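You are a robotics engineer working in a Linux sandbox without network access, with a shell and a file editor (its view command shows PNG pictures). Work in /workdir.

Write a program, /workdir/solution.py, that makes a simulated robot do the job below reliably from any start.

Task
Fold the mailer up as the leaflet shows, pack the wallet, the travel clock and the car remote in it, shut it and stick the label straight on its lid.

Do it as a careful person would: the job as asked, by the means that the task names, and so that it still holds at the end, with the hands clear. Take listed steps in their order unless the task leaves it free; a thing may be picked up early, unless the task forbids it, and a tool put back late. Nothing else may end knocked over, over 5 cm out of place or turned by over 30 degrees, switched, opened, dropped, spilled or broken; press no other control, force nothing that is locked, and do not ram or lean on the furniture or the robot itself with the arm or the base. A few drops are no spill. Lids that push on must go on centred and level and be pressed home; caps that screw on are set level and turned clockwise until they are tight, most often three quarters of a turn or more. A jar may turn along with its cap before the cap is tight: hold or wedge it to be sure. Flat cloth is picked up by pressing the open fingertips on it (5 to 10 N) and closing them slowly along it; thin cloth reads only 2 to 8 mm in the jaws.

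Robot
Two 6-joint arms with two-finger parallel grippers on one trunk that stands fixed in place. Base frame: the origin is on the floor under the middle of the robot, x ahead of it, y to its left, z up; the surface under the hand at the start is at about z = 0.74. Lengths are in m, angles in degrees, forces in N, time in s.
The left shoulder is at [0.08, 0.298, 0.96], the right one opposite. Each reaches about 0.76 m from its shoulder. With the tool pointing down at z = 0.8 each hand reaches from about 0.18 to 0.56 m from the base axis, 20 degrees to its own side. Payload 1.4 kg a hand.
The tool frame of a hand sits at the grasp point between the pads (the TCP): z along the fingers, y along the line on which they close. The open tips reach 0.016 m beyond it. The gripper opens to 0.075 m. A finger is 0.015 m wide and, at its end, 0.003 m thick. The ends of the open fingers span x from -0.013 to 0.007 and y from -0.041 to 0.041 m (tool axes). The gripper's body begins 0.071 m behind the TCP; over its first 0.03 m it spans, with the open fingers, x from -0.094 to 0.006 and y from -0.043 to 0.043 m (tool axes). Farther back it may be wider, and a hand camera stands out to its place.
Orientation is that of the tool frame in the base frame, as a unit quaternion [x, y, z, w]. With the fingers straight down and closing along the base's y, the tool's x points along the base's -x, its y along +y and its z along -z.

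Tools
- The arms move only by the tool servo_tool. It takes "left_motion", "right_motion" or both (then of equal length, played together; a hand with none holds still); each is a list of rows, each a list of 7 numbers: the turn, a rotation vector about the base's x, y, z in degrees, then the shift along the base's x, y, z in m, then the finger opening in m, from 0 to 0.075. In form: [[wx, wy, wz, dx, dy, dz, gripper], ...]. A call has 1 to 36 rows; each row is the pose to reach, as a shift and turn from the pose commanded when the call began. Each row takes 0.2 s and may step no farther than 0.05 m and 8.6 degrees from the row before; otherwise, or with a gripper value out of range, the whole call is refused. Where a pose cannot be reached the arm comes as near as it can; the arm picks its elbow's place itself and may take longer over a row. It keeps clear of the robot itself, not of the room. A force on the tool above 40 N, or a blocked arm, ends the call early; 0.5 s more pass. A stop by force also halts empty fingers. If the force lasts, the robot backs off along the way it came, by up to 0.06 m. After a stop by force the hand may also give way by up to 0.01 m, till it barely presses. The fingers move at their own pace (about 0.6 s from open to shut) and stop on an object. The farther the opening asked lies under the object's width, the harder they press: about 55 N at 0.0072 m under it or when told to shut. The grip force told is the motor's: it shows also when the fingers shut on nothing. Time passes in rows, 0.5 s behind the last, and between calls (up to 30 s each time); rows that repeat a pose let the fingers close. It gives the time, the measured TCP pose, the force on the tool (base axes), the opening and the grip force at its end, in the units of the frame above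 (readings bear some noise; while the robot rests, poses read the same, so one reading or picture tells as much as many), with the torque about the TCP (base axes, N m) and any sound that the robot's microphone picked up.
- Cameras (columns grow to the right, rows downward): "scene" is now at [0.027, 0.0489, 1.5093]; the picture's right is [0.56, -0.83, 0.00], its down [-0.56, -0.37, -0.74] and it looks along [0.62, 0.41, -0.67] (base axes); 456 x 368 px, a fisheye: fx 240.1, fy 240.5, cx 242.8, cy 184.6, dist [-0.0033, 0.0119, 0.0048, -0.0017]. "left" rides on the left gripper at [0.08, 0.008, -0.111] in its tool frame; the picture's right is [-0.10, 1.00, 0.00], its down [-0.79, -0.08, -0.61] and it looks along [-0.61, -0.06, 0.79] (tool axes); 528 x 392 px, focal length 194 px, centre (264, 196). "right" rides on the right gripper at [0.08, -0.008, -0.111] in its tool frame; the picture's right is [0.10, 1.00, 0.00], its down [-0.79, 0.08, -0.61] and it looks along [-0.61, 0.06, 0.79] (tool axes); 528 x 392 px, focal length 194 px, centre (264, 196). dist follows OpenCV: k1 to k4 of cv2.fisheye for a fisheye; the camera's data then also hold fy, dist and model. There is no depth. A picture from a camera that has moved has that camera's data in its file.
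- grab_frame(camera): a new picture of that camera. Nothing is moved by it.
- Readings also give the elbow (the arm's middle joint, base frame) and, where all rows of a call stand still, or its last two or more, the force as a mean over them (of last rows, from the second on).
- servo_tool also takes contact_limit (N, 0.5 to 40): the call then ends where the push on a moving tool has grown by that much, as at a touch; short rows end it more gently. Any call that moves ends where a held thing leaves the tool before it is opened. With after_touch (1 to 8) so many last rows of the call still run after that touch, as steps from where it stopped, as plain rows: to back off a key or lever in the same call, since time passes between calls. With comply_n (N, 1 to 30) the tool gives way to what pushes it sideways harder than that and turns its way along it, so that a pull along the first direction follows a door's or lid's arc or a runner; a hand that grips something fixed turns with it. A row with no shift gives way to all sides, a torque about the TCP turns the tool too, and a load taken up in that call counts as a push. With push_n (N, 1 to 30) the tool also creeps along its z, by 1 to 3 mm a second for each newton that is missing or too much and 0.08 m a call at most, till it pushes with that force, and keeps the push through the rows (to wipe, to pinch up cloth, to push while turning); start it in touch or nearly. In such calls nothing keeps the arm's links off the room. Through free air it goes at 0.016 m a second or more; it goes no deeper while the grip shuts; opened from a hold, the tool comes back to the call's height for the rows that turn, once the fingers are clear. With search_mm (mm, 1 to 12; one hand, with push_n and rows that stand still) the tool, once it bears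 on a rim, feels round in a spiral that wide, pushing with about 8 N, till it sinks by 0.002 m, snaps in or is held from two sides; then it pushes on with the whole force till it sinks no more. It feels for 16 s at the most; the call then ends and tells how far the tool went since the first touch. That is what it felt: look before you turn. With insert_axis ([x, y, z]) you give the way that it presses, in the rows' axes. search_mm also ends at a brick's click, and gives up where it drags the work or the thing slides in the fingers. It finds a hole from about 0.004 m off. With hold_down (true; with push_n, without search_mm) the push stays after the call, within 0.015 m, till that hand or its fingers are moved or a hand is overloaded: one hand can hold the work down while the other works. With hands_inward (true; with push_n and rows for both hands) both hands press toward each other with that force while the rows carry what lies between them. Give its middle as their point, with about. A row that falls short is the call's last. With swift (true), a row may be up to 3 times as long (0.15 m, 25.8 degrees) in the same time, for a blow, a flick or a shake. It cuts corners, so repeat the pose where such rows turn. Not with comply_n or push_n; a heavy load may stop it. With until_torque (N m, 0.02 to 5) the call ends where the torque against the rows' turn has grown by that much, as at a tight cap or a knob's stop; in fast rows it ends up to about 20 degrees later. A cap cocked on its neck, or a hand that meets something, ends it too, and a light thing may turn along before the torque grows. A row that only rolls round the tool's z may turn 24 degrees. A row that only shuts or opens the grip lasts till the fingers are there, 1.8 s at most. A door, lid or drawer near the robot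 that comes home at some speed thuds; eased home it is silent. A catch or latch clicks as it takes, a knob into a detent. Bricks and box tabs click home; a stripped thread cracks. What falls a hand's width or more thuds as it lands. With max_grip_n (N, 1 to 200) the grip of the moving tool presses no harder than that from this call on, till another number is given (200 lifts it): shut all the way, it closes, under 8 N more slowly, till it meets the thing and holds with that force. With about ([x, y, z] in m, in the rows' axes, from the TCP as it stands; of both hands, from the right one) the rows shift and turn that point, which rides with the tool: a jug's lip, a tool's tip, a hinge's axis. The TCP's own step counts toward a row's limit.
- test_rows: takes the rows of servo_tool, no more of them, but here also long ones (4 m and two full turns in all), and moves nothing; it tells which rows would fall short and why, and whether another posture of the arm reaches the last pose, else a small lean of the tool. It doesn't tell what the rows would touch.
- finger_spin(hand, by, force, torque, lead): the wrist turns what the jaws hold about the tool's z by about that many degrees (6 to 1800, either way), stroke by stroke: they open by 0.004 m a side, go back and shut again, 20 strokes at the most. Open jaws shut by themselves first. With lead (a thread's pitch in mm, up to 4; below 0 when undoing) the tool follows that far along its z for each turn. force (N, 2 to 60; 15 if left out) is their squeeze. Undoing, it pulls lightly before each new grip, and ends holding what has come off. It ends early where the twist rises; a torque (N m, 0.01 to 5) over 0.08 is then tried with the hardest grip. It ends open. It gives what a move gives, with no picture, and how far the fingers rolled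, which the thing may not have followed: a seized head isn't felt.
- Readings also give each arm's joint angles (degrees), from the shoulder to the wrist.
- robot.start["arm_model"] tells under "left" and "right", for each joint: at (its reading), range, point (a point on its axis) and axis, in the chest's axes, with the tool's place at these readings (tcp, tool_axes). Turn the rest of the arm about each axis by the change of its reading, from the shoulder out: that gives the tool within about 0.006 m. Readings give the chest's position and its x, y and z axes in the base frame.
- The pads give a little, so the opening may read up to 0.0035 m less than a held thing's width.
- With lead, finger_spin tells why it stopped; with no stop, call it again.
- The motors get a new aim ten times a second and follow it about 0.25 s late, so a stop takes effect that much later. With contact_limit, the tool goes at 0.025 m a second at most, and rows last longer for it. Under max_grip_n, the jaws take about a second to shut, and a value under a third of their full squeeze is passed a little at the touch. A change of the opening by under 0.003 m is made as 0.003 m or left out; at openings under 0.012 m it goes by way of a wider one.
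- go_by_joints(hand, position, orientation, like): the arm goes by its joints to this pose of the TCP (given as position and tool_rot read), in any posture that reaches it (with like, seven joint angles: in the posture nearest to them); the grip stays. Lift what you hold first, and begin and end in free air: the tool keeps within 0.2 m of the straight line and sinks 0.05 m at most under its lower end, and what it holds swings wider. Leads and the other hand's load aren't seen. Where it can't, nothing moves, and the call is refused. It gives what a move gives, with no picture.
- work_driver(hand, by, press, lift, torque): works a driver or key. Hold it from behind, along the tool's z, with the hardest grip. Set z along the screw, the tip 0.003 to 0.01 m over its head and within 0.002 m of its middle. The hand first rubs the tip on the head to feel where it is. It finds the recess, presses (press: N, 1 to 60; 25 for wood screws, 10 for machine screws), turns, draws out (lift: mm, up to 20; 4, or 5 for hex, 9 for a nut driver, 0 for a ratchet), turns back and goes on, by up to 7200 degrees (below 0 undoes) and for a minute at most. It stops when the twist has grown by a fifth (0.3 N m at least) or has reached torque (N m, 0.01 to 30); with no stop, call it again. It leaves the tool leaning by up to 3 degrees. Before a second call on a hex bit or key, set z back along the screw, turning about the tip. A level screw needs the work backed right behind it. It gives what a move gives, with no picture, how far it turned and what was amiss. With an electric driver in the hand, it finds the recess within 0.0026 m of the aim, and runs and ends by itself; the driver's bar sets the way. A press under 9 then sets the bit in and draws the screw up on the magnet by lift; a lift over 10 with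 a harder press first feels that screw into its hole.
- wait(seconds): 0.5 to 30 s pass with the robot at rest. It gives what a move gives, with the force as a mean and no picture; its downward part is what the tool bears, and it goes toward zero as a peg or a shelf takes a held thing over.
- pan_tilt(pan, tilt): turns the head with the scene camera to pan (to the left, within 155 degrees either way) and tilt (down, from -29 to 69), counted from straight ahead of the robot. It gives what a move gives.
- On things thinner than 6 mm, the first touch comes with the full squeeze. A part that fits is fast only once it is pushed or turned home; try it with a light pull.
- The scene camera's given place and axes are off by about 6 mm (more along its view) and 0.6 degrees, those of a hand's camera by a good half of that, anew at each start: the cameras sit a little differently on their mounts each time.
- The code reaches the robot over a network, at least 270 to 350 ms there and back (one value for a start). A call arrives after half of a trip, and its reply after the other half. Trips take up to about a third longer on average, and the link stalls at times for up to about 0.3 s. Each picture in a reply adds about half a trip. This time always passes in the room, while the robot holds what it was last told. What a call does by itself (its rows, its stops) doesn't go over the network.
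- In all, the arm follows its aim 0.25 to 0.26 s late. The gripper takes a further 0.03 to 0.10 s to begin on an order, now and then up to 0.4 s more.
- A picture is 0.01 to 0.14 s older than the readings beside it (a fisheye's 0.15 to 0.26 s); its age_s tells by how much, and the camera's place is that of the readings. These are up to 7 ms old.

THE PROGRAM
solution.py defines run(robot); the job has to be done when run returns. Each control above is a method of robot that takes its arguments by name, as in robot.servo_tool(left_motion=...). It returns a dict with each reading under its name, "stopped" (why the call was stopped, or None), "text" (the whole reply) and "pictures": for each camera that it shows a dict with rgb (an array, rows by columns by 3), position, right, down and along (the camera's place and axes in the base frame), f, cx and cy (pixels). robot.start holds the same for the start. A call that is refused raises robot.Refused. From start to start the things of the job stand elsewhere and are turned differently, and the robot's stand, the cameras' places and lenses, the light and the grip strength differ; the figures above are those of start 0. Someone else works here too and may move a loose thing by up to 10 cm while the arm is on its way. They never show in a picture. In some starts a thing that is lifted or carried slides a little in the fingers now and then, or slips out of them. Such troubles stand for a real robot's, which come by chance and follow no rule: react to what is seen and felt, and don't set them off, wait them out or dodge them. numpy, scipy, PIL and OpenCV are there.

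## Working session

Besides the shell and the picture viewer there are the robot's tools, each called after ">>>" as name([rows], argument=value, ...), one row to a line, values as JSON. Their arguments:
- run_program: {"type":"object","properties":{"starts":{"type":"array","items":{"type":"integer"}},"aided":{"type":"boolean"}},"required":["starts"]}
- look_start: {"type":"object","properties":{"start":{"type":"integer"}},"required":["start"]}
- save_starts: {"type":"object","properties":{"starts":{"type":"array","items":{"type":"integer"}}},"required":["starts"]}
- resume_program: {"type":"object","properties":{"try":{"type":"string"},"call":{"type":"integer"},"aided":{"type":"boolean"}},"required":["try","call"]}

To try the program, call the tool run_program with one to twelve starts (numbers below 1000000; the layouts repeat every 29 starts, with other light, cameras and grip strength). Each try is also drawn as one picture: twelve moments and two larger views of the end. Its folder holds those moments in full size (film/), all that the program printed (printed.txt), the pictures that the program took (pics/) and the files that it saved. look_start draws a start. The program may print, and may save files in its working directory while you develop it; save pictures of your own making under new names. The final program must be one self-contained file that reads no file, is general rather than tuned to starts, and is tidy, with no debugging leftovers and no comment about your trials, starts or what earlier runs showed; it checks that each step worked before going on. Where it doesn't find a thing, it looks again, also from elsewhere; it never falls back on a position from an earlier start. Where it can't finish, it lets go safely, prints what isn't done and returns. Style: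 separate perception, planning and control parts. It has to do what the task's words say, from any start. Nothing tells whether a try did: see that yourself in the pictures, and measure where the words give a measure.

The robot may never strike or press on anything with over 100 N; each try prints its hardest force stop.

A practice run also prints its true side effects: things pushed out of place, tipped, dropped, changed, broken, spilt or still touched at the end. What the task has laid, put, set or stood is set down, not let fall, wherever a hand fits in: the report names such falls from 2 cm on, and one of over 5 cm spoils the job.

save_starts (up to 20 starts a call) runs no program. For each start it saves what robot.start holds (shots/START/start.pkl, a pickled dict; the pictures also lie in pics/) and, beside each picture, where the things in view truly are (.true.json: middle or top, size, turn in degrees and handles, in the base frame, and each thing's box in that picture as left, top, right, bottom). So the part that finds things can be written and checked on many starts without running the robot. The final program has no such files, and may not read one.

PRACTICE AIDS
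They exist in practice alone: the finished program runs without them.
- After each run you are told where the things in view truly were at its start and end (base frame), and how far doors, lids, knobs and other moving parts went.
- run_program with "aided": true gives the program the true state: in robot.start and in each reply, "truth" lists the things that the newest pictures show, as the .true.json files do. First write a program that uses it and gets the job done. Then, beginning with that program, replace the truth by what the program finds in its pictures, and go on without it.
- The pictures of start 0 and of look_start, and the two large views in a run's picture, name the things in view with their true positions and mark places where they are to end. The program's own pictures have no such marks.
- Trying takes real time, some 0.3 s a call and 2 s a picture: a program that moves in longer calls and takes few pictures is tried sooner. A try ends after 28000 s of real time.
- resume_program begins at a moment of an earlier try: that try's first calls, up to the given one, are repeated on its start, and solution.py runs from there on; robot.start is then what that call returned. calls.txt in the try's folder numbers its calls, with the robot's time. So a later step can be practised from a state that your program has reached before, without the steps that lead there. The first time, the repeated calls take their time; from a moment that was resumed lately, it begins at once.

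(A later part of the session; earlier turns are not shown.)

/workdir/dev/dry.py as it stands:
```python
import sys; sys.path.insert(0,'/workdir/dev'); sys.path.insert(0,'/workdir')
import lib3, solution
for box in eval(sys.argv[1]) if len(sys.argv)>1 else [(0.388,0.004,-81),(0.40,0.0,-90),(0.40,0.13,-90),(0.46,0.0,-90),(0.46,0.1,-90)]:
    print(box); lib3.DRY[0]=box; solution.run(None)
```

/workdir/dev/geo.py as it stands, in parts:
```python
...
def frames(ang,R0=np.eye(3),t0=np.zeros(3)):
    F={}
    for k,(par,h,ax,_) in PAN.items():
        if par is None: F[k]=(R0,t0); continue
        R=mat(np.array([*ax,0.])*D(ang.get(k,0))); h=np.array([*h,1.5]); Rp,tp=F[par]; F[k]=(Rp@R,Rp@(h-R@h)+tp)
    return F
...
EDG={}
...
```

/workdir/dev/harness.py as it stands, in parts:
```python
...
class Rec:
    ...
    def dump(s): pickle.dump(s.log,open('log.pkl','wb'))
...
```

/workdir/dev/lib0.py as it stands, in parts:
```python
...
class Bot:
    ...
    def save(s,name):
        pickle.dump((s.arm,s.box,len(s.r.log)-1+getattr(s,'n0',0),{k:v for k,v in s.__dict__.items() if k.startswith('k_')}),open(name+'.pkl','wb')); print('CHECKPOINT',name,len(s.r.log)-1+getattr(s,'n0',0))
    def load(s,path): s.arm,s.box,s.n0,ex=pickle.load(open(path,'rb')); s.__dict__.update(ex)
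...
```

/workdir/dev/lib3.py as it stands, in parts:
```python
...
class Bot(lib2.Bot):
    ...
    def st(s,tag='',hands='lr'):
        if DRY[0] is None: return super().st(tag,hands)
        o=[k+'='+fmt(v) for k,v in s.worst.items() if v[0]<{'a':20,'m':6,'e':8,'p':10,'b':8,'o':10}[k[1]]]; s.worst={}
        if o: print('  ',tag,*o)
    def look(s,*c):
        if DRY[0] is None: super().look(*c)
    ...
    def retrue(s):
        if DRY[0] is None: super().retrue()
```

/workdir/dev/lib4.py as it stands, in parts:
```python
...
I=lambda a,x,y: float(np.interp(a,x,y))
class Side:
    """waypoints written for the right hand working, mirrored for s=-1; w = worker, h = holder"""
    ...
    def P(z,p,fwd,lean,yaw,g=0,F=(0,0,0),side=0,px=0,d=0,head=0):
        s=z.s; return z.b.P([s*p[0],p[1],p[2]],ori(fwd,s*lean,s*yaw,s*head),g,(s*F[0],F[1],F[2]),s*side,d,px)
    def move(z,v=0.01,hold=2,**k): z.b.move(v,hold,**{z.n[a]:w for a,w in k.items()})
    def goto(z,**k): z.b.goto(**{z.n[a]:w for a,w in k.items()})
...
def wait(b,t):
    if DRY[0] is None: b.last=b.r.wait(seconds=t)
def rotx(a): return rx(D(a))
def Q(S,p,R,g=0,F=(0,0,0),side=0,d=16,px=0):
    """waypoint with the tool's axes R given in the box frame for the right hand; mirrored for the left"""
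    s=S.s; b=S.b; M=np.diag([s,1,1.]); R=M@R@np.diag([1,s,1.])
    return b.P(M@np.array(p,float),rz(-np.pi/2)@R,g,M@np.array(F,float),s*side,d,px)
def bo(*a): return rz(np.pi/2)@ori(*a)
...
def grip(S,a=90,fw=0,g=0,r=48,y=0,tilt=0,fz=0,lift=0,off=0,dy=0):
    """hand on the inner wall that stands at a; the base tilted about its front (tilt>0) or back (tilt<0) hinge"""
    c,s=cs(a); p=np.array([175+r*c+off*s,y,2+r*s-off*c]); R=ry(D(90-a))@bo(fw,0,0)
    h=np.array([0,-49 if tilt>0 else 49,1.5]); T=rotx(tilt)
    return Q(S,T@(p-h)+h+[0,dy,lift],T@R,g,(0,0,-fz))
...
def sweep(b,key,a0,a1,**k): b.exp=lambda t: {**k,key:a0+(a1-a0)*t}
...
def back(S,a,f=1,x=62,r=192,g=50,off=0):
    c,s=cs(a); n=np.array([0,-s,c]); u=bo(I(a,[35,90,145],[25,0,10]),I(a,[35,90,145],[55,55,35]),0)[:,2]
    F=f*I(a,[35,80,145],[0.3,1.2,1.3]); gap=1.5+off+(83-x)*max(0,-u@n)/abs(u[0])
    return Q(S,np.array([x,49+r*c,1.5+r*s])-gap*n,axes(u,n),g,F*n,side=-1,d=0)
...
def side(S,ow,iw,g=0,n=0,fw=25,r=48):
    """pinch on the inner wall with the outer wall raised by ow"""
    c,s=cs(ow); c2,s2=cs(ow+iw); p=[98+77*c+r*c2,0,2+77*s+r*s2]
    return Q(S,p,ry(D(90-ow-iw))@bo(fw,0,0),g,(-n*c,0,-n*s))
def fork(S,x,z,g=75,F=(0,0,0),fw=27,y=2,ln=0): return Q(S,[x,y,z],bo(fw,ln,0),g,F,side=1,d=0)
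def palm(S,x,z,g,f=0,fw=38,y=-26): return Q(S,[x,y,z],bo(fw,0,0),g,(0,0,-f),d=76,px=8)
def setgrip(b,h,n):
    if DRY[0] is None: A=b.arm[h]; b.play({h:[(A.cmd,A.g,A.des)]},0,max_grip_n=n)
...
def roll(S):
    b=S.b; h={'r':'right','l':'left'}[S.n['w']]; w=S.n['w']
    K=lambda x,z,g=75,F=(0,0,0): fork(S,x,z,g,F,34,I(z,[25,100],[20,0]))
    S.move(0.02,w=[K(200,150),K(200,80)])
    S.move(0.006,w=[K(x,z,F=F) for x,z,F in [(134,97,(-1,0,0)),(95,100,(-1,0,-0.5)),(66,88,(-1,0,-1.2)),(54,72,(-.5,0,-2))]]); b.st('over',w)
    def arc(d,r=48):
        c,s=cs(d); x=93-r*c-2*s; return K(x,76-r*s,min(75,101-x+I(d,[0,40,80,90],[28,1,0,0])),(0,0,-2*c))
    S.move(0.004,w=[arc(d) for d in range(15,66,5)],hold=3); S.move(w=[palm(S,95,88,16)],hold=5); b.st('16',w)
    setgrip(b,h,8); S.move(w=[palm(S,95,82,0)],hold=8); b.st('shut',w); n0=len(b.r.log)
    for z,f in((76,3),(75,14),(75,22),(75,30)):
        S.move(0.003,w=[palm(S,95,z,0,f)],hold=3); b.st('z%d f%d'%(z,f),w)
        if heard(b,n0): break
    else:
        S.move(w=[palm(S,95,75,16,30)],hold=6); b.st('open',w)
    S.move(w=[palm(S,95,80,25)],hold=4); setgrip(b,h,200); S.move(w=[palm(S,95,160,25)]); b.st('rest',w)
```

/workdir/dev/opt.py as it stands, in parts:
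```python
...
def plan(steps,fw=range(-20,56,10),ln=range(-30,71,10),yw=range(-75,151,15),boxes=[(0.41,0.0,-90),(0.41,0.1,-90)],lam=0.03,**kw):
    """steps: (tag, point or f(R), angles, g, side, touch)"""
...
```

```bash
cd /workdir; cat >> dev/lib4.py <<'EOF'
def _tips():
    s=np.arange(0,50,1.5); x0=np.interp(s,[0,56],[-7,-52]); x1=np.interp(s,[0,76],[6,10]); t=np.interp(s,[0,20,40,55],[3,7,12,18])
    return np.concatenate([np.stack([x,k*t,-s],1) for x in (x0,x1,(x0+x1)/2) for k in (1,-1)])
TIPS=_tips()
def push(S,k,ang,uv,R,F=0,off=0,inward=0):
    """shut fingertips behind the flat point uv of panel k, just touching it"""
    Re,te=frames(ang)[k]; L=TIPS@R.T@Re; n,c=geo.EDG[k]; ins=((L[:,:2]+uv)@n.T-c).max(1)<0; ins[0]=True
    return Q(S,Re@[*uv,-L[ins,2].max()-off]+te,R,0,F*Re[:,2]-inward*Re[:,0],d=0)
def ear(S,k,a,w,f=1,r=37,v=36,off=0,give=0.18):
    c,s=cs(a); F=f*I(a,[0,15,150],[0,1.8,2.8]); ang={k+'w':w+F*c*v*give,'r'+k+'e':a}
    if k=='f': R=bo(I(a,[0,60,150],[28,32,25]),I(a,[0,60,150],[30,30,52]),I(a,[0,60,150],[-45,-45,-25]))
    else: R=bo(I(a,[0,150],[38,42]),I(a,[0,40],[32,30]),I(a,[0,20,60],[-45,-45,-15]))
    return push(S,'r'+k+'e',ang,np.array([95+r,(49+v)*(1 if k=='b' else -1)]),R,F,off,f*I(a,[0,10,30,50],[0,1.5,1.5,0]) if k=='b' else 0)
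EOF
cat > solution.py <<'EOF'
import sys; sys.path.insert(0,'/workdir/dev')
from lib4 import *
def run(robot):
    b=Bot(robot); b.load('/workdir/runs/058_start11/rolled.pkl'); R,L=Side(b,1),Side(b,-1)
    try:
        b.retrue(); st=dict(fw=88,bw=88,liw=72,rfe=90,rbe=90,row=90,rwt=90,riw=90); b.exp=st; b.skip=('liw','riw','row','rwt','rfe','rbe')
        An=lambda z,g,f=0: Q(R,[95,10,z],bo(48,0,0),g,(0,0,-f),d=0)
        b.move(r=[An(100,30),An(45,30)]); b.move(r=[An(45,0)],hold=4); b.move(r=[An(45,0,12)])
        b.move(l=[grip(L,72,g=0),grip(L,72,g=30),grip(L,55,g=30),grip(L,55,g=30,r=130)],hold=3); b.st('anchor'); st['liw']=50; b.retrue(); b.skip+=('lbe',)
        E=lambda k,a,*p,**kw: ear(L,k,a,88,*p,give=0,**kw)
        b.goto(l=L.P([190,70,100],38,32,-45)); b.move(0.02,l=[L.P([175,85,45],38,32,-45),E('b',0,0,off=8)]); b.st('at be','l'); b.look('r')
        for a0,a1 in((0,30),(30,70),(70,150)):
            sweep(b,'lbe',a0,a1,**st); b.move(0.005,l=[E('b',a) for a in range(a0+5,a1+1,5)]); b.st('be%d'%a1,'l')
        b.exp=None; wait(b,3); b.move(l=[E('b',a,0) for a in range(140,69,-10)]+[E('b',70,0,v=100,off=10)]); b.st('rest','l')
        b.goto(l=E('f',0,v=100,off=15)); b.move(l=[E('f',0,off=12)]); b.st('at fe','l')
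        b.move(0.005,l=[E('f',a) for a in range(5,150,5)]); b.st('fe','l')
        wait(b,3); b.move(l=[E('f',a,0) for a in range(140,69,-10)]+[E('f',70,0,v=100,off=10)]); b.st('rest','l')
        st.update(lfe=88,lbe=85); b.exp=st
        b.retrue(); b.goto(l=L.P([230,20,170],10,40,30,30)); b.goto(l=side(L,0,50,30,r=110)); b.move(l=[side(L,0,50,30)]); b.move(l=[side(L,0,50)],hold=4); b.st('pinch','l'); b.exp=None
        b.move(l=[side(L,0,a) for a in range(55,91,5)])
        b.move(l=[side(L,a,min(90,115-a),n=3) for a in range(5,71,5)]); b.st('ow','l')
        b.move(l=[side(L,a,50) for a in range(65,34,-5)]); b.move(l=[side(L,35,50,30)],hold=4); b.move(l=[side(L,35,50,30,r=110)]); b.st('rest','l'); b.save('raised')
        roll(L); b.look('r','l'); b.save('tray')
    finally: b.r.dump()
EOF
python3 dev/dry.py "[(0.412,0.03,-89)]"
cat > dev/r.sh <<'EOF'
cd /workdir; cut -c1-200 $(ls -d runs/* | tail -1)/printed.txt
EOF
```

```text
(0.412, 0.03, -89)
   anchor lb=0:f+/liw rb=0:f+/rfe
   at be lb=1:rail/llw rb=0:f+/rfe
   be30 lb=2:rail/llw rb=0:f+/rfe
   be70 lb=3:f-/llw rb=0:f+/rfe
   be150 lb=0:f+/llw rb=0:f+/rfe
   pinch lb=0:f+/liw rb=0:f+/rfe
```

>>> resume_program(try="058_start11", call=189, aided=true)

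```text
start 11: the program crashed; ended at 623 s after 35 calls; force stops 0; side effects: post box right side is still touched; post box right inner is still touched; post box left dust is still touched; post box left inner is still touched; picture: runs/061_start11/film.png
truly, at the start (base frame, m): mailer middle [0.388, 0.004, 0.741], turned -81.0 degrees; wallet middle [0.401, 0.49, 0.748], turned 153.0 degrees; mailer inside top [0.392, 0.005, 0.743], turned -81.0 degrees; travel clock middle [0.325, 0.33, 0.748], turned 50.0 degrees; car remote middle [0.535, -0.195, 0.748], turned 34.0 degrees; label middle [0.376, -0.354, 0.815], turned -106.0 degrees; mailer left inner wall middle [0.355, 0.213, 0.741], turned to -0.0 degrees (shut 90.0, open 0.0); mailer left wall top middle [0.361, 0.175, 0.741], turned to -0.0 degrees (shut 90.0, open 0.0); mailer left outer wall middle [0.367, 0.137, 0.741], turned to -0.0 degrees (shut 90.0, open 0.0); label feeder middle [0.422, -0.367, 0.777], turned -106.0 degrees; mailer left back ear middle [0.451, 0.133, 0.741], turned to 0.0 degrees (shut 90.0, open 0.0); mailer left front ear middle [0.288, 0.107, 0.741], turned to -0.0 degrees (shut 90.0, open 0.0); mailer left lid wing middle [0.534, 0.142, 0.741], turned to 0.0 degrees (shut 90.0, open 0.0); mailer back wall middle [0.471, 0.018, 0.741], turned to -0.0 degrees (shut 90.0, open 0.0); mailer front wall middle [0.305, -0.009, 0.741], turned to 0.0 degrees (shut 90.0, open 0.0); mailer lid middle [0.553, 0.031, 0.741], turned to -0.0 degrees (shut 90.0, open 0.0)
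truly, at the end (base frame, m): mailer middle [0.435, 0.009, 0.742], turned -96.0 degrees; mailer inside top [0.439, 0.009, 0.744], turned -96.0 degrees; travel clock middle [0.325, 0.33, 0.748], turned 50.0 degrees; car remote middle [0.535, -0.195, 0.748], turned 34.0 degrees; mailer right wall top middle [0.424, -0.085, 0.814], turned to 90.2 degrees (shut 90.0, open 0.0); mailer right inner wall middle [0.424, -0.082, 0.779], turned to 90.2 degrees (shut 90.0, open 0.0); mailer right outer wall middle [0.424, -0.089, 0.778], turned to 89.6 degrees (shut 90.0, open 0.0); mailer right front ear middle [0.396, -0.082, 0.777], turned to 89.4 degrees (shut 90.0, open 0.0); mailer right back ear middle [0.452, -0.088, 0.777], turned to 89.4 degrees (shut 90.0, open 0.0); mailer left lid wing middle [0.504, 0.115, 0.859], turned to -11.7 degrees (shut 90.0, open 0.0); mailer left inner wall middle [0.447, 0.121, 0.809], turned to 106.6 degrees (shut 90.0, open 0.0); mailer left back ear middle [0.473, 0.102, 0.776], turned to 85.1 degrees (shut 90.0, open 0.0); mailer left wall top middle [0.451, 0.153, 0.8], turned to 11.9 degrees (shut 90.0, open 0.0); mailer left outer wall middle [0.448, 0.129, 0.769], turned to 50.9 degrees (shut 90.0, open 0.0); mailer left front ear middle [0.417, 0.107, 0.776], turned to 88.4 degrees (shut 90.0, open 0.0); mailer right lid wing middle [0.474, -0.108, 0.86], turned to -0.4 degrees (shut 90.0, open 0.0)
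truly, parts that move: mailer left inner wall turns from 90 (shut) to 0 (open) degrees: -0 at the start, -0 to 107.1 on the way, 106.6 at the end; mailer left wall top turns from 90 (shut) to 0 (open) degrees: -0 at the start, -0 to 12.8 on the way, 11.9 at the end; mailer left outer wall turns from 90 (shut) to 0 (open) degrees: -0 at the start, -1.5 to 80.9 on the way, 50.9 at the end; mailer left back ear turns from 90 (shut) to 0 (open) degrees: 0 at the start, -1.3 to 132 on the way, 85.1 at the end; mailer left front ear turns from 90 (shut) to 0 (open) degrees: -0 at the start, -1.2 to 158 on the way, 88.4 at the end; mailer left lid wing turns from 90 (shut) to 0 (open) degrees: 0 at the start, -12.5 to 0 on the way, -11.7 at the end; mailer back wall turns from 90 (shut) to 0 (open) degrees: -0 at the start, -0 to 88.7 on the way, 87.7 at the end; mailer front wall turns from 90 (shut) to 0 (open) degrees: 0 at the start, 0 to 88.7 on the way, 88.7 at the end

ow l [-109   -3  110] [-4 -2  0] bw=87 fw=89 lfe=91 liw=52 low=58 lwt=6 rbe=89 rfe=89 riw=91 row=90 rwt=90 [6 1 2] 0 0
rest l [-172   -1  152] [ 0  0 -2] bw=88 fw=89 liw=47 rbe=89 rfe=89 riw=91 row=90 rwt=90 [6 1 1] 0 0
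CHECKPOINT raised 215
over l [-59   3  74] [-3 -5  7] bw=88 fw=89 lbe=101 lfe=91 liw=103 low=68 lwt=13 rbe=90 rfe=90 riw=91 row=90 rwt=90 [6 1 1] 0 0
16 l [-84   1 122] [-2 -3 12] bw=91 fw=89 lbe=115 liw=106 low=80 lwt=12 rbe=90 rfe=90 riw=90 row=90 rwt=90 [17 19  1] -7 0
shut l [-87   8 117] [-2 -2 12] bw=91 fw=89 lbe=86 liw=106 low=52 lwt=12 rbe=90 rfe=90 riw=90 row=90 rwt=90 [17 18  1] -7 0
z76 f3 l [-86  10 114] [-3 -4 16] bw=91 fw=89 lbe=86 liw=106 llw=-2 low=52 lwt=12 rbe=90 rfe=90 riw=90 row=90 rwt=90 [17 18  1] -7 0
z75 f14 l [-87  10 107] [-4 -7 23] bw=91 fw=89 lbe=86 liw=106 llw=-7 low=52 lwt=12 rbe=90 rfe=90 riw=90 row=90 rwt=90 [17 18  1] -7 0
Traceback (most recent call last):
  File "solution.py", line 23, in run
    roll(L); b.look('r','l'); b.save('tray')
    ~~~~^^^
  File "/workdir/dev/lib4.py", line 85, in roll
    S.move(0.003,w=[palm(S,95,z,0,f)],hold=3); b.st('z%d f%d'%(z,f),w)
    ~~~~~~^^^^^^^^^^^^^^^^^^^^^^^^^^^^^^^^^^^
  File "/workdir/dev/lib4.py", line 9, in move
    def move(z,v=0.01,hold=2,**k): z.b.move(v,hold,**{z.n[a]:w for a,w in k.items()})
                                   ~~~~~~~~^^^^^^^^^^^^^^^^^^^^^^^^^^^^^^^^^^^^^^^^^^
  File "/workdir/dev/lib2.py", line 25, in move
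    s.play({{'l':'left','r':'right'}[h]:s.lpath({'l':'left','r':'right'}[h],w,v) for h,w in k.items()},hold)
    ~~~~~~^^^^^^^^^^^^^^^^^^^^^^^^^^^^^^^^^^^^^^^^^^^^^^^^^^^^^^^^^^^^^^^^^^^^^^^^^^^^^^^^^^^^^^^^^^^^^^^^^^
  File "/workdir/dev/lib3.py", line 23, in play
    if DRY[0] is None: return super().play(paths,hold,**kw)
                              ~~~~~~~~~~~~^^^^^^^^^^^^^^^^^
  File "/workdir/dev/lib1.py", line 15, in play
    return super().play(out,hold,**kw)
           ~~~~~~~~~~~~^^^^^^^^^^^^^^^
  File "/workdir/dev/lib0.py", line 60, in play
    if 'held thing' not in s.last['stopped']: raise RuntimeError(s.last['stopped'])
                                              ^^^^^^^^^^^^^^^^^^^^^^^^^^^^^^^^^^^^^
RuntimeError: stopped in row 7 (left hand): the arm was blocked; the commanded pose is now the measured one
```

```bash
cd /workdir; sh dev/r.sh | head -14; python3 - <<'EOF'
import pickle,numpy as np
np.set_printoptions(suppress=True,linewidth=200,precision=3)
L=pickle.load(open('runs/061_start11/log.pkl','rb'))
for i,(n,k,r) in enumerate(L):
    if 'leant' in r.get('text',''): print(i,[l for l in r['text'].split('\n') if 'leant' in l])
print('\n'.join(l for l in L[-1][2]['text'].split('\n') if not l.startswith(('chest'))))
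EOF
```

```text
anchor l [-252   -1  106] [ 0  1 -1] r [93  7 42] [ 0  0 13] bw=88 fw=88 liw=47 rbe=89 rfe=89 riw=90 row=90 rwt=91 [0 0 2] 0 0
at be l [-134   74   33] [0 1 1] bw=88 fw=88 liw=47 lwt=4 rbe=89 rfe=89 riw=90 row=90 rwt=91 [0 0 2] 0 0
be30 l [-129   41   36] [-1  3 -2] bw=89 fw=88 lbe=31 liw=47 lwt=4 rbe=90 rfe=90 riw=89 row=90 rwt=91 [0 0 3] 0 1
be70 l [-112   17   38] [-1  2  0] bw=89 fw=88 lbe=67 liw=47 lwt=4 rbe=89 rfe=89 riw=89 row=90 rwt=91 [0 0 2] 0 0
be150 l [-73  33  37] [-3 -3  1] bw=89 fw=88 lbe=132 llw=-4 rbe=89 rfe=89 riw=89 row=90 rwt=91 [2 4 3] -2 1
rest l [-119   22   98] [ 1  1 -2] bw=89 fw=88 lbe=76 liw=47 rbe=89 rfe=89 riw=89 row=90 rwt=91 [2 4 2] -2 0
at fe l [-134  -75   33] [ 0 -1  2] bw=89 fw=88 liw=47 lwt=4 rbe=89 rfe=89 riw=89 row=90 rwt=91 [2 4 2] -2 0
fe l [-68 -28  35] [-1  0  1] bw=89 fw=89 lbe=76 lfe=158 rbe=89 rfe=89 riw=89 row=90 rwt=91 [3 3 2] -1 0
rest l [-121  -22  100] [ 0  0 -2] bw=89 fw=89 lbe=76 lfe=91 rbe=89 rfe=89 riw=89 row=90 rwt=91 [3 3 1] -1 0
pinch l [-205   -2   36] [ 0 -1  1] bw=89 fw=89 liw=48 rbe=89 rfe=89 riw=89 row=90 rwt=91 [0 0 2] 0 0
ow l [-109   -3  110] [-4 -2  0] bw=87 fw=89 lfe=91 liw=52 low=58 lwt=6 rbe=89 rfe=89 riw=91 row=90 rwt=90 [6 1 2] 0 0
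rest l [-172   -1  152] [ 0  0 -2] bw=88 fw=89 liw=47 rbe=89 rfe=89 riw=91 row=90 rwt=90 [6 1 1] 0 0
CHECKPOINT raised 215
over l [-59   3  74] [-3 -5  7] bw=88 fw=89 lbe=101 lfe=91 liw=103 low=68 lwt=13 rbe=90 rfe=90 riw=91 row=90 rwt=90 [6 1 1] 0 0
time_s: 623.1
left_position: [0.4918, 0.1169, 0.8226]
left_tool_rot: [-0.037, 0.889, -0.004, 0.456]
left_contact_force: [-0.9, 0.0, 2.1]
left_mean force: [-3.25, 2.64, 24.74]
left_ft_torque: [-0.06, -0.06, 0.04]
left_width: 0.0
left_gripper_force: 42.7
left_joint angles: [29.8, 28.8, 0.0, 123.2, -21.7, 115.2, 22.7]
left_elbow: [0.188, 0.2271, 1.191]
right_position: [0.4213, -0.0775, 0.8036]
right_tool_rot: [0.025, 0.893, -0.027, 0.448]
right_contact_force: [0.9, 0.5, -0.2]
right_mean force: [2.54, -1.73, 9.57]
right_ft_torque: [-0.1, -0.02, -0.17]
right_width: 0.009
right_gripper_force: 56.0
right_joint angles: [42.5, 27.7, 0.0, 128.7, -18.7, 126.3, 31.3]
right_elbow: [0.165, -0.2039, 1.1941]
left joints allow a turn about the tool's z of: [140.0, -90.0]
head pan, tilt: [0.1, 61.9]
stops so far: 1
stopped in row 7 (left hand): the arm was blocked; the commanded pose is now the measured one
```

View /workdir/runs/061_start11/film/11_623s.png

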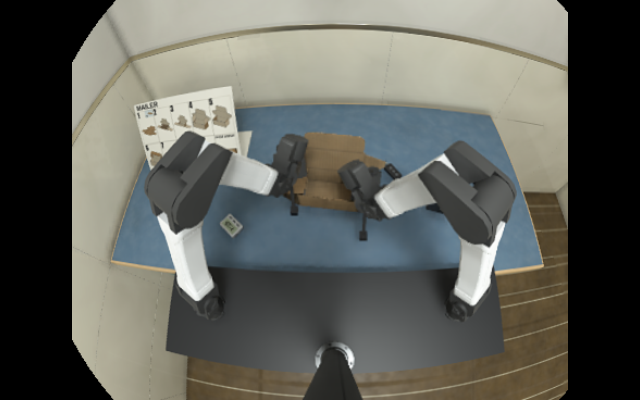

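```bash
cd /workdir/dev; cat > t15.py <<'EOF'
from lib4 import TIPS
from opt import *
import opt,sys
def st(k,a,r=37,v=30,w=79):
    ang=dict(fw=w,bw=w,liw=72,riw=50,rbe=88); ang['r'+k+'e']=a; Re,te=frames(ang)['r'+k+'e']; uv=np.array([95+r,(49+v)*(1 if k=='b' else -1)]); n,c=EDG['r'+k+'e']
    def p(R):
        L=TIPS@R.T@Re; ins=((L[:,:2]+uv)@n.T-c).max(1)<0; ins[0]=True; return Re@[*uv,-L[ins,2].max()]+te
    return (a,p,ang,0,0,())
_pd=opt.pdist
opt.pdist=lambda F,k,Q: _pd(F,k,Q)+(50 if k=='rbe' else 0)
for v in (30,36):
    plan([st('b',a,v=v,w=88) for a in (0,20,40,60,85,110,130,150)],fw=range(20,61,10),ln=range(10,51,10),yw=range(-90,46,15),boxes=[(0.41,0.03,-90),(0.41,0.12,-90)])
EOF
time python3 t15.py
```

```text
cost 14.9 0 (50, 30, -30) 5rlw | 20 (50, 20, -30) 10rlw | 40 (50, 20, -30) 12 | 60 (50, 20, -30) 12 | 85 (50, 30, -30) 12 | 110 (50, 30, -15) 6rfe | 130 (50, 20, -15) 5rfe | 150 (50, 10, 0) 9fw
cost 6.5 0 (50, 30, -30) 7rlw | 20 (50, 20, -30) 11rlw | 40 (50, 20, -30) 12 | 60 (50, 20, -30) 12 | 85 (50, 30, -15) 12 | 110 (50, 30, -15) 10rfe | 130 (50, 20, -15) 8rfe | 150 (50, 10, 0) 12
real	0m6.889s
user	0m6.862s
sys	0m0.095s
```

```bash
cd /workdir; python3 - <<'EOF'
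s=open('dev/lib4.py').read()
s=s.replace("else: R=bo(I(a,[0,150],[38,42]),I(a,[0,40],[32,30]),I(a,[0,20,60],[-45,-45,-15]))","else: R=bo(50,I(a,[0,20,110,150],[28,24,26,12]),I(a,[0,60,110,150],[-32,-30,-15,0]))")
s=s.replace("def ear(S,k,a,w,f=1,r=37,v=36","def ear(S,k,a,w,f=1,r=37,v=38")
i=s.index("    K=lambda x,z,g=75,F=(0,0,0): fork(S,x,z,g,F,34"); j=s.index("    setgrip(b,h,8)")
s=s[:i]+'''    def K(x,z,ln,g=75,F=(0,0,0),y=5): return Q(S,[x,y,z],ry(D(ln))@bo(34,0,0),g,F,side=1,d=0)
    def V(ow,th,L,F=2):
        u=np.array(cs(ow)); n=np.array([-u[1],u[0]]); t=I(th,[105,170],[12,55]); A=[98,1.5]+72*u+6*np.array(cs(ow+t))
        P=A+48*np.array(cs(ow+th))+2*np.array(cs(ow+th-90)); O=[98,1.5]+L*u-1.5*n; d=O-P
        return K(*P,np.degrees(np.arctan2(-d[1],d[0])),np.hypot(*d),(F*n[0],0,F*n[1]),I(th,[105,170],[5,20]))
    S.move(0.02,w=[K(215,150,50),K(200,85,50)]); b.st('near',w)
    S.move(0.006,w=[K(x,z,50,F=F) for x,z,F in [(134,97,(-1,0,0)),(112,83,(-1,0,-1))]]); b.st('over',w)
    S.move(0.006,w=[V(45,105,66,1)],hold=3); b.st('caught',w); b.look(S.n['h'])
    S.move(0.005,w=[V(a,I(a,[45,65],[105,98]),I(a,[45,70],[66,55])) for a in range(50,91,5)]); b.st('up',w)
    S.move(0.004,w=[V(90,t,I(t,[100,165],[55,29]),1) for t in range(105,166,5)],hold=3); b.st('165',w)
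    S.move(w=[palm(S,95,88,16)],hold=5); b.st('16',w)
'''+s[j:]
open('dev/lib4.py','w').write(s)
s=open('solution.py').read()
s=s.replace("An(45,0,12)","An(45,0,18)").replace("L.P([190,70,100],38,32,-45)","L.P([190,70,100],50,28,-32)").replace("L.P([175,85,45],38,32,-45)","L.P([180,85,45],50,28,-32)").replace("roll(L);","b.exp=st; b.skip+=('lfe','low','lwt'); roll(L);")
open('solution.py','w').write(s)
EOF
python3 dev/dry.py "[(0.412,0.03,-89)]"
```

```text
(0.412, 0.03, -89)
   anchor lb=0:f+/liw rb=0:f+/rfe
   at be lb=0:rail/llw rb=0:f+/rfe
   be30 lb=0:f-/lbe rb=0:f+/rfe
   be70 rb=0:f+/rfe
   be150 rb=0:f+/rfe
   pinch lb=0:f+/liw rb=0:f+/rfe
   near rb=0:f+/rfe
   over lb=0:f+/liw rb=0:f+/rfe
   caught lb=8:f+/liw rb=0:f+/rfe
   up rb=0:f+/rfe
   165 lb=0:f+/llw rb=0:f+/rfe
   16 lb=0:f+/llw rb=0:f+/rfe
   shut lb=0:f+/llw rb=0:f+/rfe
   z76 f3 lb=0:f+/lfe rb=0:f+/rfe
   z75 f14 lb=0:f+/lfe rb=0:f+/rfe
   z75 f22 lb=0:f+/lfe rb=0:f+/rfe
   z75 f30 lb=0:f+/lfe rb=0:f+/rfe
   open lb=0:f+/llw rb=0:f+/rfe
   rest lb=0:f+/llw rb=0:f+/rfe
```

```bash
cd /workdir; sed -i 's/def palm(S,x,z,g,f=0,fw=38,y=-26)/def palm(S,x,z,g,f=0,fw=38,y=-34)/; s/I(th,\[105,170\],\[5,20\])/I(th,[105,170],[5,10])/; s/ry(D(ln))@bo(34,0,0)/ry(D(ln))@bo(36,0,0)/; s/R=bo(50,I(a,\[0,20,110,150\],\[28,24,26,12\]),I(a,\[0,60,110,150\],\[-32,-30,-15,0\]))/R=bo(50,I(a,[0,20,110,150],[30,24,26,12]),I(a,[0,20,60,110,150],[-38,-30,-30,-15,0]))/' dev/lib4.py; sed -i "s/L.P(\[190,70,100\],50,28,-32)/L.P([200,60,110],50,30,-38)/; s/L.P(\[180,85,45\],50,28,-32),E('b',0,0,off=8)/E('b',0,0,off=4,r=70),E('b',0,0,off=4)/" solution.py; python3 dev/dry.py "[(0.412,0.03,-89)]" | sed 's/rb=0:f+.rfe//'
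```

```text
(0.412, 0.03, -89)
   anchor lb=0:f+/liw 
   at be lb=1:rail/liw 
   be30 lb=0:f-/lbe 
   be70 
   be150 
   pinch lb=0:f+/liw 
   near 
   over lb=0:f+/liw 
   caught 
   up 
   165 lb=2:f+/lfe 
   16 lb=0:f-/l 
   shut lb=0:f+/lfe 
   z76 f3 lb=0:f+/lfe 
   z75 f14 lb=0:f+/lfe 
   z75 f22 lb=0:f+/lfe 
   z75 f30 lb=0:f+/lfe 
   open lb=0:f-/l 
   rest lb=0:f-/l 
```

```bash
cd /workdir; sed -i 's/def palm(S,x,z,g,f=0,fw=38,y=-34)/def palm(S,x,z,g,f=0,fw=44,y=-32)/' dev/lib4.py; sed -i "s/E('b',0,0,off=4,r=70)/E('b',0,0,off=14,r=60,v=50)/" solution.py; python3 dev/dry.py "[(0.412,0.03,-89)]" | sed 's/rb=0:f+.rfe//' | grep =
```

```text
   anchor lb=0:f+/liw 
   at be lb=3:f-/lbe 
   be30 lb=0:f-/lbe 
   pinch lb=0:f+/liw 
   over lb=0:f+/liw 
   165 lb=2:f+/lfe 
   16 lb=2:f+/lfe 
   shut lb=0:f+/lfe 
   z76 f3 lb=0:f+/lfe 
   z75 f14 lb=0:f+/lfe 
   z75 f22 lb=0:f+/lfe 
   z75 f30 lo=10:offset lb=0:f+/lfe 
   open lo=10:offset lb=3:f+/lbe 
   rest lb=5:f-/l 
```

>>> resume_program(try="058_start11", call=189, aided=true)

```text
start 11: the program ran to its end; ended at 647 s after 47 calls; force stops 0; side effects: post box right side is still touched; post box right inner is still touched; post box left inner is still touched; picture: runs/062_start11/film.png
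truly, at the start (base frame, m): mailer middle [0.388, 0.004, 0.741], turned -81.0 degrees; wallet middle [0.401, 0.49, 0.748], turned 153.0 degrees; mailer inside top [0.392, 0.005, 0.743], turned -81.0 degrees; travel clock middle [0.325, 0.33, 0.748], turned 50.0 degrees; car remote middle [0.535, -0.195, 0.748], turned 34.0 degrees; label middle [0.376, -0.354, 0.815], turned -106.0 degrees; mailer left inner wall middle [0.355, 0.213, 0.741], turned to -0.0 degrees (shut 90.0, open 0.0); mailer left wall top middle [0.361, 0.175, 0.741], turned to -0.0 degrees (shut 90.0, open 0.0); mailer left outer wall middle [0.367, 0.137, 0.741], turned to -0.0 degrees (shut 90.0, open 0.0); label feeder middle [0.422, -0.367, 0.777], turned -106.0 degrees; mailer left back ear middle [0.451, 0.133, 0.741], turned to 0.0 degrees (shut 90.0, open 0.0); mailer left front ear middle [0.288, 0.107, 0.741], turned to -0.0 degrees (shut 90.0, open 0.0); mailer left lid wing middle [0.534, 0.142, 0.741], turned to 0.0 degrees (shut 90.0, open 0.0); mailer back wall middle [0.471, 0.018, 0.741], turned to -0.0 degrees (shut 90.0, open 0.0); mailer front wall middle [0.305, -0.009, 0.741], turned to 0.0 degrees (shut 90.0, open 0.0); mailer lid middle [0.553, 0.031, 0.741], turned to -0.0 degrees (shut 90.0, open 0.0)
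truly, at the end (base frame, m): mailer middle [0.419, 0.027, 0.746], turned -88.0 degrees; wallet middle [0.401, 0.49, 0.748], turned 153.0 degrees; mailer inside top [0.423, 0.027, 0.748], turned -88.0 degrees; travel clock middle [0.325, 0.33, 0.748], turned 50.0 degrees; car remote middle [0.535, -0.195, 0.748], turned 34.0 degrees; mailer right inner wall middle [0.422, -0.067, 0.782], turned to 118.6 degrees (shut 90.0, open 0.0); mailer left wall top middle [0.416, 0.121, 0.825], turned to -3.6 degrees (shut 90.0, open 0.0); mailer right outer wall middle [0.422, -0.073, 0.778], turned to 90.3 degrees (shut 90.0, open 0.0); mailer right wall top middle [0.423, -0.071, 0.815], turned to 61.2 degrees (shut 90.0, open 0.0); mailer left inner wall middle [0.417, 0.116, 0.863], turned to 9.2 degrees (shut 90.0, open 0.0); mailer right front ear middle [0.393, -0.071, 0.777], turned to 89.9 degrees (shut 90.0, open 0.0); mailer right back ear middle [0.45, -0.069, 0.776], turned to 89.9 degrees (shut 90.0, open 0.0); mailer left outer wall middle [0.416, 0.123, 0.786], turned to 90.3 degrees (shut 90.0, open 0.0); mailer left front ear middle [0.387, 0.119, 0.786], turned to 90.0 degrees (shut 90.0, open 0.0); mailer left lid wing middle [0.468, 0.136, 0.868], turned to -1.1 degrees (shut 90.0, open 0.0); mailer left back ear middle [0.444, 0.121, 0.785], turned to 90.0 degrees (shut 90.0, open 0.0)
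truly, parts that move: mailer left inner wall turns from 90 (shut) to 0 (open) degrees: -0 at the start, -0 to 106.4 on the way, 9.2 at the end; mailer left wall top turns from 90 (shut) to 0 (open) degrees: -0 at the start, -5.4 to 7.9 on the way, -3.6 at the end; mailer left outer wall turns from 90 (shut) to 0 (open) degrees: -0 at the start, -1.5 to 90.4 on the way, 90.3 at the end; mailer left back ear turns from 90 (shut) to 0 (open) degrees: 0 at the start, -1.3 to 159.7 on the way, 90 at the end; mailer left front ear turns from 90 (shut) to 0 (open) degrees: -0 at the start, -1.2 to 154.1 on the way, 90 at the end; mailer left lid wing turns from 90 (shut) to 0 (open) degrees: 0 at the start, -1.1 to 0 on the way, -1.1 at the end; mailer back wall turns from 90 (shut) to 0 (open) degrees: -0 at the start, -0 to 89.2 on the way, 89.2 at the end; mailer front wall turns from 90 (shut) to 0 (open) degrees: 0 at the start, 0 to 88.9 on the way, 88.9 at the end
 [0 0 2] 0 0
at fe l [-134  -75   35] [0 0 2] bw=89 fw=88 liw=47 lwt=4 rbe=89 rfe=89 riw=89 row=90 rwt=91 [0 0 2] 0 0
fe l [-68 -28  37] [-1  1  1] bw=89 fw=89 lbe=92 lfe=154 rbe=89 rfe=89 riw=89 row=90 rwt=91 [0 1 2] 0 0
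rest l [-121  -22  100] [ 1  1 -2] bw=89 fw=89 lbe=92 lfe=89 rbe=89 rfe=89 riw=89 row=90 rwt=91 [0 0 2] 0 0
pinch l [-205   -1   37] [0 0 1] bw=89 fw=89 liw=49 lwt=2 rbe=89 rfe=89 riw=89 row=90 rwt=91 [0 1 2] 0 0
ow l [-127   19  141] [-20  -2  12] bw=91 fw=87 lbe=92 lfe=89 liw=84 lwt=8 rbe=90 rfe=90 riw=86 row=90 rwt=94 [12 12 36] -5 21
rest l [-172   -1  152] [ 0 -1 -1] bw=89 fw=89 liw=47 rbe=90 rfe=90 riw=119 row=90 rwt=61 [2 5 4] 0 2
CHECKPOINT raised 215
near l [-200    4   82] [ 0 -1  2] bw=89 fw=89 liw=47 lwt=4 rbe=90 rfe=90 riw=119 row=90 rwt=61 [1 5 4] 0 2
over l [-118    4   70] [-2  0  2] bw=89 fw=89 lbe=92 lfe=89 liw=47 low=8 lwt=3 rbe=90 rfe=90 riw=119 row=90 rwt=61 [2 5 4] 0 1
caught l [-122    7   75] [-4 -1 -2] bw=89 fw=89 lbe=92 lfe=89 liw=33 low=28 lwt=3 rbe=90 rfe=90 riw=119 row=90 rwt=61 [3 6 4] -1 1
up l [-51   6  73] [-3 -2  2] bw=89 fw=89 lbe=92 lfe=89 liw=32 low=80 rbe=90 rfe=90 riw=119 row=90 rwt=61 [3 6 3] -1 1
165 l [-67   8  59] [ -2 -10  25] bw=89 fw=89 lbe=92 lfe=91 liw=37 low=90 lwt=-5 rbe=90 rfe=90 riw=120 row=90 rwt=60 [4 6 1] -1 0
16 l [-83 -41 113] [ -2 -14  28] bw=89 fw=89 lbe=92 lfe=91 liw=34 low=90 lwt=-2 rbe=90 rfe=90 riw=119 row=90 rwt=60 [4 6 1] -1 0
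shut l [-108  -37   85] [-5 -7 12] bw=89 fw=89 lbe=86 lfe=87 liw=83 low=54 lwt=6 rbe=90 rfe=90 riw=119 row=90 rwt=60 [5 9 1] -2 0
z76 f3 l [-109  -37   82] [-5 -9 16] bw=89 fw=89 lbe=85 lfe=87 liw=86 low=52 lwt=6 rbe=90 rfe=90 riw=119 row=90 rwt=60 [5 9 1] -2 0
z75 f14 l [-111  -38   72] [-5 -9 22] bw=89 fw=88 lbe=85 lfe=87 liw=95 low=47 lwt=8 rbe=90 rfe=90 riw=119 row=90 rwt=60 [5 9 1] -2 0
z75 f22 l [-114  -40   61] [-5 -3 22] bw=89 fw=88 lbe=84 lfe=86 liw=106 low=40 lwt=8 rbe=90 rfe=90 riw=119 row=90 rwt=60 [5 9 1] -2 0
z75 f30 l [-116  -43   56] [-7 -3 30] bw=89 fw=88 lbe=84 lfe=86 liw=106 low=40 lwt=8 rbe=90 rfe=90 riw=119 row=90 rwt=60 [5 9 1] -2 0
open l [-115  -43   56] [-6 -3 30] bw=89 fw=88 lbe=84 lfe=86 liw=106 low=40 lwt=8 rbe=90 rfe=90 riw=119 row=90 rwt=60 [5 9 1] -2 0
STOP stopped in row 16 (left hand): the held thing left the tool;
STOP stopped in row 4 (left hand): the held thing left the tool; 
rest l [-102  -42  140] [-2  0 -8] bw=88 fw=88 lfe=90 liw=9 low=90 lwt=-4 rbe=90 rfe=90 riw=118 row=90 rwt=61 [4 7 6] 1 3
CHECKPOINT tray 236
```

```bash
cd /workdir; cat >> dev/lib4.py <<'EOF'
def fpin(S,g,f=0,up=0,a=90,x=38):
    c,s=cs(a); r=32+up; return Q(S,[x+up*0.5,-49-r*c,1.5+r*s],rotx(90-a)@bo(0,28,90),g,(0,0,-f),d=0)
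def holdfront(S,a=81,f=16):
    S.goto(w=fpin(S,30,up=110,a=a)); S.move(w=[fpin(S,30,a=a)]); S.move(w=[fpin(S,0,a=a)],hold=4); S.move(w=[fpin(S,0,4),fpin(S,0,f)])
def dropfront(S):
    S.move(w=[fpin(S,0)]); S.move(w=[fpin(S,30)],hold=3); S.move(0.02,w=[fpin(S,30,up=110)])
def ears(S,st,bw):
    b=S.b; w=S.n['w']; b.exp=st; b.skip=('fw',w+'be',w+'fe')
    E=lambda k,a,*p,**kw: ear(S,k,a,bw if k=='b' else 90,*p,give=0.18*(k=='b' and bw<85),**kw)
    S.goto(w=S.P([200,60,110],50,30,-38)); S.move(0.02,w=[E('b',0,0,off=14,r=60,v=50),E('b',0,0,off=4)]); b.st('at be',w); b.exp=None
    S.move(0.005,w=[E('b',a) for a in range(5,146,5)]); b.st('be',w)
    wait(b,3); S.move(w=[E('b',a,0) for a in range(140,69,-10)]+[E('b',70,0,v=100,off=10)]); b.st('rest',w)
    S.goto(w=E('f',0,v=100,off=15)); S.move(w=[E('f',0,off=12)])
    S.move(0.005,w=[E('f',a) for a in range(5,150,5)]); b.st('fe',w)
    wait(b,3); S.move(w=[E('f',a,0) for a in range(140,69,-10)]+[E('f',70,0,v=100,off=10)]); b.st('rest',w)
    st.update({w+'fe':88,w+'be':88})
def repush(S,a0=55):
    S.goto(w=S.P([200,60,200],20,40,90,50)); S.goto(w=back(S,a0,0,x=120,off=10)); S.move(w=[back(S,a0,0,off=10)])
    S.move(0.015,w=[back(S,a) for a in range(a0+5,101,5)]); S.b.st('bw',S.n['w']); S.move(0.015,w=[back(S,a,0) for a in range(95,79,-5)]+[back(S,80,0,off=20),back(S,80,0,x=170,off=20)]); S.b.st('rest',S.n['w'])
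def hoist(S):
    b=S.b; w=S.n['w']
    S.goto(w=S.P([230,20,170],10,40,30,30)); S.goto(w=side(S,0,50,30,r=110)); S.move(w=[side(S,0,50,30)]); S.move(w=[side(S,0,50)],hold=4); b.st('pinch',w); b.exp=None
    S.move(w=[side(S,0,a) for a in range(55,91,5)])
    S.move(w=[side(S,a,90,n=0) for a in range(5,26,5)]); b.st('ow25',w)
    S.move(w=[side(S,a,min(90,115-a),n=3) for a in range(30,71,5)]); b.st('ow',w)
    S.move(w=[side(S,a,50) for a in range(65,34,-5)]); S.move(w=[side(S,35,50,30)],hold=4); S.move(w=[side(S,35,50,30,r=110)]); b.st('rest',w)
EOF
cat > solution.py <<'EOF'
import sys; sys.path.insert(0,'/workdir/dev')
from lib4 import *
def run(robot):
    b=Bot(robot); b.load('/workdir/runs/050_start11/walls.pkl'); R,L=Side(b,1),Side(b,-1)
    try:
        b.retrue(); st=dict(fw=81,bw=79,liw=50,riw=50); b.exp=st; b.skip=('liw','fw')
        b.move(l=[grip(L,72,g=0),grip(L,72,g=30),grip(L,55,g=30),grip(L,55,g=30,r=130)],hold=3); b.goto(l=L.P([150,-40,170],10,30,45,30)); b.st('free',''); b.retrue()
        holdfront(L); st['fw']=90; b.st('anchor','l'); b.retrue()
        ears(R,st,79); repush(R); b.retrue(); b.exp=st; hoist(R); b.save('raisedR'); roll(R); b.save('rolledR')
    finally: b.r.dump()
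EOF
python3 dev/dry.py "[(0.412,0.03,-89)]"
```

```text
(0.412, 0.03, -89)
   free lb=2:f+/liw
   anchor lb=0:f+/fw
   at be lb=0:f+/fw rb=2:rail/riw
   pinch lb=0:f+/fw rb=0:f+/riw
   z75 f30 ro=-2:offset
   open ro=-2:offset
   rest ro=10:offset
```

>>> resume_program(try="050_start11", call=104, aided=true)

```text
start 11: the program ran to its end; ended at 434 s after 51 calls; force stops 0; side effects: post box front is still touched; picture: runs/063_start11/film.png
truly, at the start (base frame, m): mailer middle [0.388, 0.004, 0.741], turned -81.0 degrees; wallet middle [0.401, 0.49, 0.748], turned 153.0 degrees; mailer inside top [0.392, 0.005, 0.743], turned -81.0 degrees; travel clock middle [0.325, 0.33, 0.748], turned 50.0 degrees; car remote middle [0.535, -0.195, 0.748], turned 34.0 degrees; label middle [0.376, -0.354, 0.815], turned -106.0 degrees; mailer left inner wall middle [0.355, 0.213, 0.741], turned to -0.0 degrees (shut 90.0, open 0.0); mailer left wall top middle [0.361, 0.175, 0.741], turned to -0.0 degrees (shut 90.0, open 0.0); mailer left outer wall middle [0.367, 0.137, 0.741], turned to -0.0 degrees (shut 90.0, open 0.0); label feeder middle [0.422, -0.367, 0.777], turned -106.0 degrees; mailer left back ear middle [0.451, 0.133, 0.741], turned to 0.0 degrees (shut 90.0, open 0.0); mailer left front ear middle [0.288, 0.107, 0.741], turned to -0.0 degrees (shut 90.0, open 0.0); mailer left lid wing middle [0.534, 0.142, 0.741], turned to 0.0 degrees (shut 90.0, open 0.0); mailer back wall middle [0.471, 0.018, 0.741], turned to -0.0 degrees (shut 90.0, open 0.0); mailer front wall middle [0.305, -0.009, 0.741], turned to 0.0 degrees (shut 90.0, open 0.0); mailer lid middle [0.553, 0.031, 0.741], turned to -0.0 degrees (shut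 90.0, open 0.0)
truly, at the end (base frame, m): mailer middle [0.41, 0.029, 0.742], turned -90.0 degrees; mailer inside top [0.414, 0.029, 0.743], turned -90.0 degrees; travel clock middle [0.325, 0.33, 0.748], turned 50.0 degrees; car remote middle [0.535, -0.195, 0.748], turned 34.0 degrees; label middle [0.376, -0.351, 0.815], turned -108.0 degrees; mailer front wall middle [0.361, 0.029, 0.777], turned to 89.1 degrees (shut 90.0, open 0.0); mailer right inner wall middle [0.411, -0.079, 0.813], turned to 72.9 degrees (shut 90.0, open 0.0); mailer left front ear middle [0.36, 0.146, 0.775], turned to -1.2 degrees (shut 90.0, open 0.0); mailer right lid wing middle [0.488, -0.083, 0.856], turned to 1.3 degrees (shut 90.0, open 0.0); mailer right wall top middle [0.411, -0.113, 0.801], turned to 40.2 degrees (shut 90.0, open 0.0); mailer right back ear middle [0.448, -0.069, 0.78], turned to 81.2 degrees (shut 90.0, open 0.0); mailer right front ear middle [0.383, -0.066, 0.776], turned to 89.4 degrees (shut 90.0, open 0.0); mailer right outer wall middle [0.411, -0.091, 0.769], turned to 51.6 degrees (shut 90.0, open 0.0); mailer left outer wall middle [0.41, 0.163, 0.742], turned to 0.5 degrees (shut 90.0, open 0.0); mailer lid middle [0.488, 0.03, 0.857], turned to 0.6 degrees (shut 90.0, open 0.0); mailer back wall middle [0.468, 0.03, 0.776], turned to 75.9 degrees (shut 90.0, open 0.0)
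truly, parts that move: mailer left inner wall turns from 90 (shut) to 0 (open) degrees: -0 at the start, -0 to 71 on the way, 46.8 at the end; mailer left wall top turns from 90 (shut) to 0 (open) degrees: -0 at the start, -0 to 4.1 on the way, 4 at the end; mailer left outer wall turns from 90 (shut) to 0 (open) degrees: -0 at the start, -0 to 0.7 on the way, 0.5 at the end; mailer left back ear turns from 90 (shut) to 0 (open) degrees: 0 at the start, -1.3 to 0 on the way, -1.3 at the end; mailer left front ear turns from 90 (shut) to 0 (open) degrees: -0 at the start, -1.3 to -0 on the way, -1.2 at the end; mailer left lid wing turns from 90 (shut) to 0 (open) degrees: 0 at the start, 0 to 0 on the way, 0 at the end; mailer back wall turns from 90 (shut) to 0 (open) degrees: -0 at the start, -0 to 90.4 on the way, 75.9 at the end; mailer front wall turns from 90 (shut) to 0 (open) degrees: 0 at the start, 0 to 91.3 on the way, 89.1 at the end
free bw=79 fw=81 liw=47 lwt=4 riw=49 [ 0 -1  1] 0 0
anchor l [-39 -49  32] [-2 -3 17] bw=78 fw=90 liw=47 lwt=4 [2 1 1] 0 0
at be r [132  92  34] [ 1 -2  2] bw=78 fw=90 riw=49 [0 0 2] 0 0
be r [63 47 50] [ 2 -1  1] bw=57 fw=90 rbe=140 [0 0 1] 0 0
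rest r [117  37 105] [-1  0 -2] bw=59 fw=90 rbe=81 riw=49 [0 0 1] 0 0
fe r [ 64 -29  41] [1 0 2] bw=59 fw=90 rbe=81 rfe=158 riw=49 [0 0 2] 0 0
rest r [118 -17 102] [-1  1 -2] bw=59 fw=90 rbe=81 rfe=92 riw=49 [0 0 1] 0 0
NOTE the left forearm leant on something, up to 7 N 
bw r [ 67  42 193] [ 0  9 -1] bw=90 fw=90 lwt=4 tf=2 [ 4 -2  2] -2 1
NOTE the left forearm leant on something, up to 6 N 
rest r [172  87 187] [ 0  1 -1] bw=79 fw=90 lwt=4 rfe=92 [ 4 -2  2] -2 0
pinch r [205  -1  38] [1 1 1] bw=79 fw=90 rbe=81 rfe=92 riw=49 [0 0 2] 0 0
ow25 r [146   0  77] [ 3 -1  0] bw=79 fw=90 rbe=81 rfe=92 riw=84 row=24 rwt=8 [0 0 2] 0 0
NOTE the right forearm leant on something, up to 7 N 
ow r [116   0 112] [ 8 -3 -1] bw=79 fw=90 rbe=81 rfe=92 riw=56 row=56 rwt=4 [0 0 2] 0 0
NOTE the right forearm leant on something, up to 5 N 
rest r [171   0 156] [-1  0 -1] bw=77 fw=90 lwt=4 rbe=81 riw=50 [-1  1  2] 1 0
CHECKPOINT raisedR 136
near r [203   6  99] [  5 -15  21] bw=77 fw=90 lwt=4 rfe=92 riw=50 row=26 [-1  1  2] 1 0
over r [111   5  83] [2 0 0] bw=77 fw=90 rbe=81 rfe=92 riw=98 row=44 rwt=9 [-1  1  2] 1 0
caught r [108   5  87] [ 0  0 -3] bw=77 fw=90 rbe=81 rfe=92 riw=95 row=48 rwt=7 [-1  1  2] 1 0
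up r [47  8 81] [ 4 -2  3] bw=76 fw=90 rbe=90 rfe=92 riw=86 row=90 [-1  1  1] 1 0
STOP stopped in row 16 (right hand): the held thing left the tool
165 r [76 14 44] [ 2 -1  6] bw=76 fw=89 rbe=90 rfe=92 riw=128 row=90 [0 2 1] 1 0
STOP stopped in row 5 (right hand): the held thing left the tool;
16 r [ 93 -38  92] [ 0 -4  3] bw=76 fw=89 rbe=90 rfe=91 riw=123 row=90 [0 3 1] 1 0
shut r [ 93 -35  83] [ 1 -3  4] bw=76 fw=89 rbe=90 rfe=90 riw=122 row=90 [0 3 1] 1 0
z76 f3 r [ 94 -33  77] [ 1 -2  5] bw=76 fw=89 rbe=90 rfe=90 riw=120 row=90 [0 3 1] 1 0
z75 f14 r [ 94 -34  70] [ 0 -2 15] bw=76 fw=89 rbe=90 rfe=90 riw=118 row=90 [0 3 1] 1 0
z75 f22 r [ 95 -36  69] [ 0 -2 23] bw=76 fw=89 rbe=90 rfe=90 riw=116 row=90 [0 3 1] 1 0
z75 f30 r [ 97 -40  63] [-1  1 28] bw=76 fw=89 rbe=90 rfe=90 riw=115 row=90 [0 3 2] 1 0
open r [ 95 -40  62] [-2 -1 27] bw=76 fw=89 rbe=89 rfe=89 riw=101 row=89 [0 3 1] 1 0
rest r [ 96 -33 158] [ 1  0 -2] bw=76 fw=89 rbe=81 rfe=89 riw=73 row=52 [0 3 2] 1 0
CHECKPOINT rolledR 155
```

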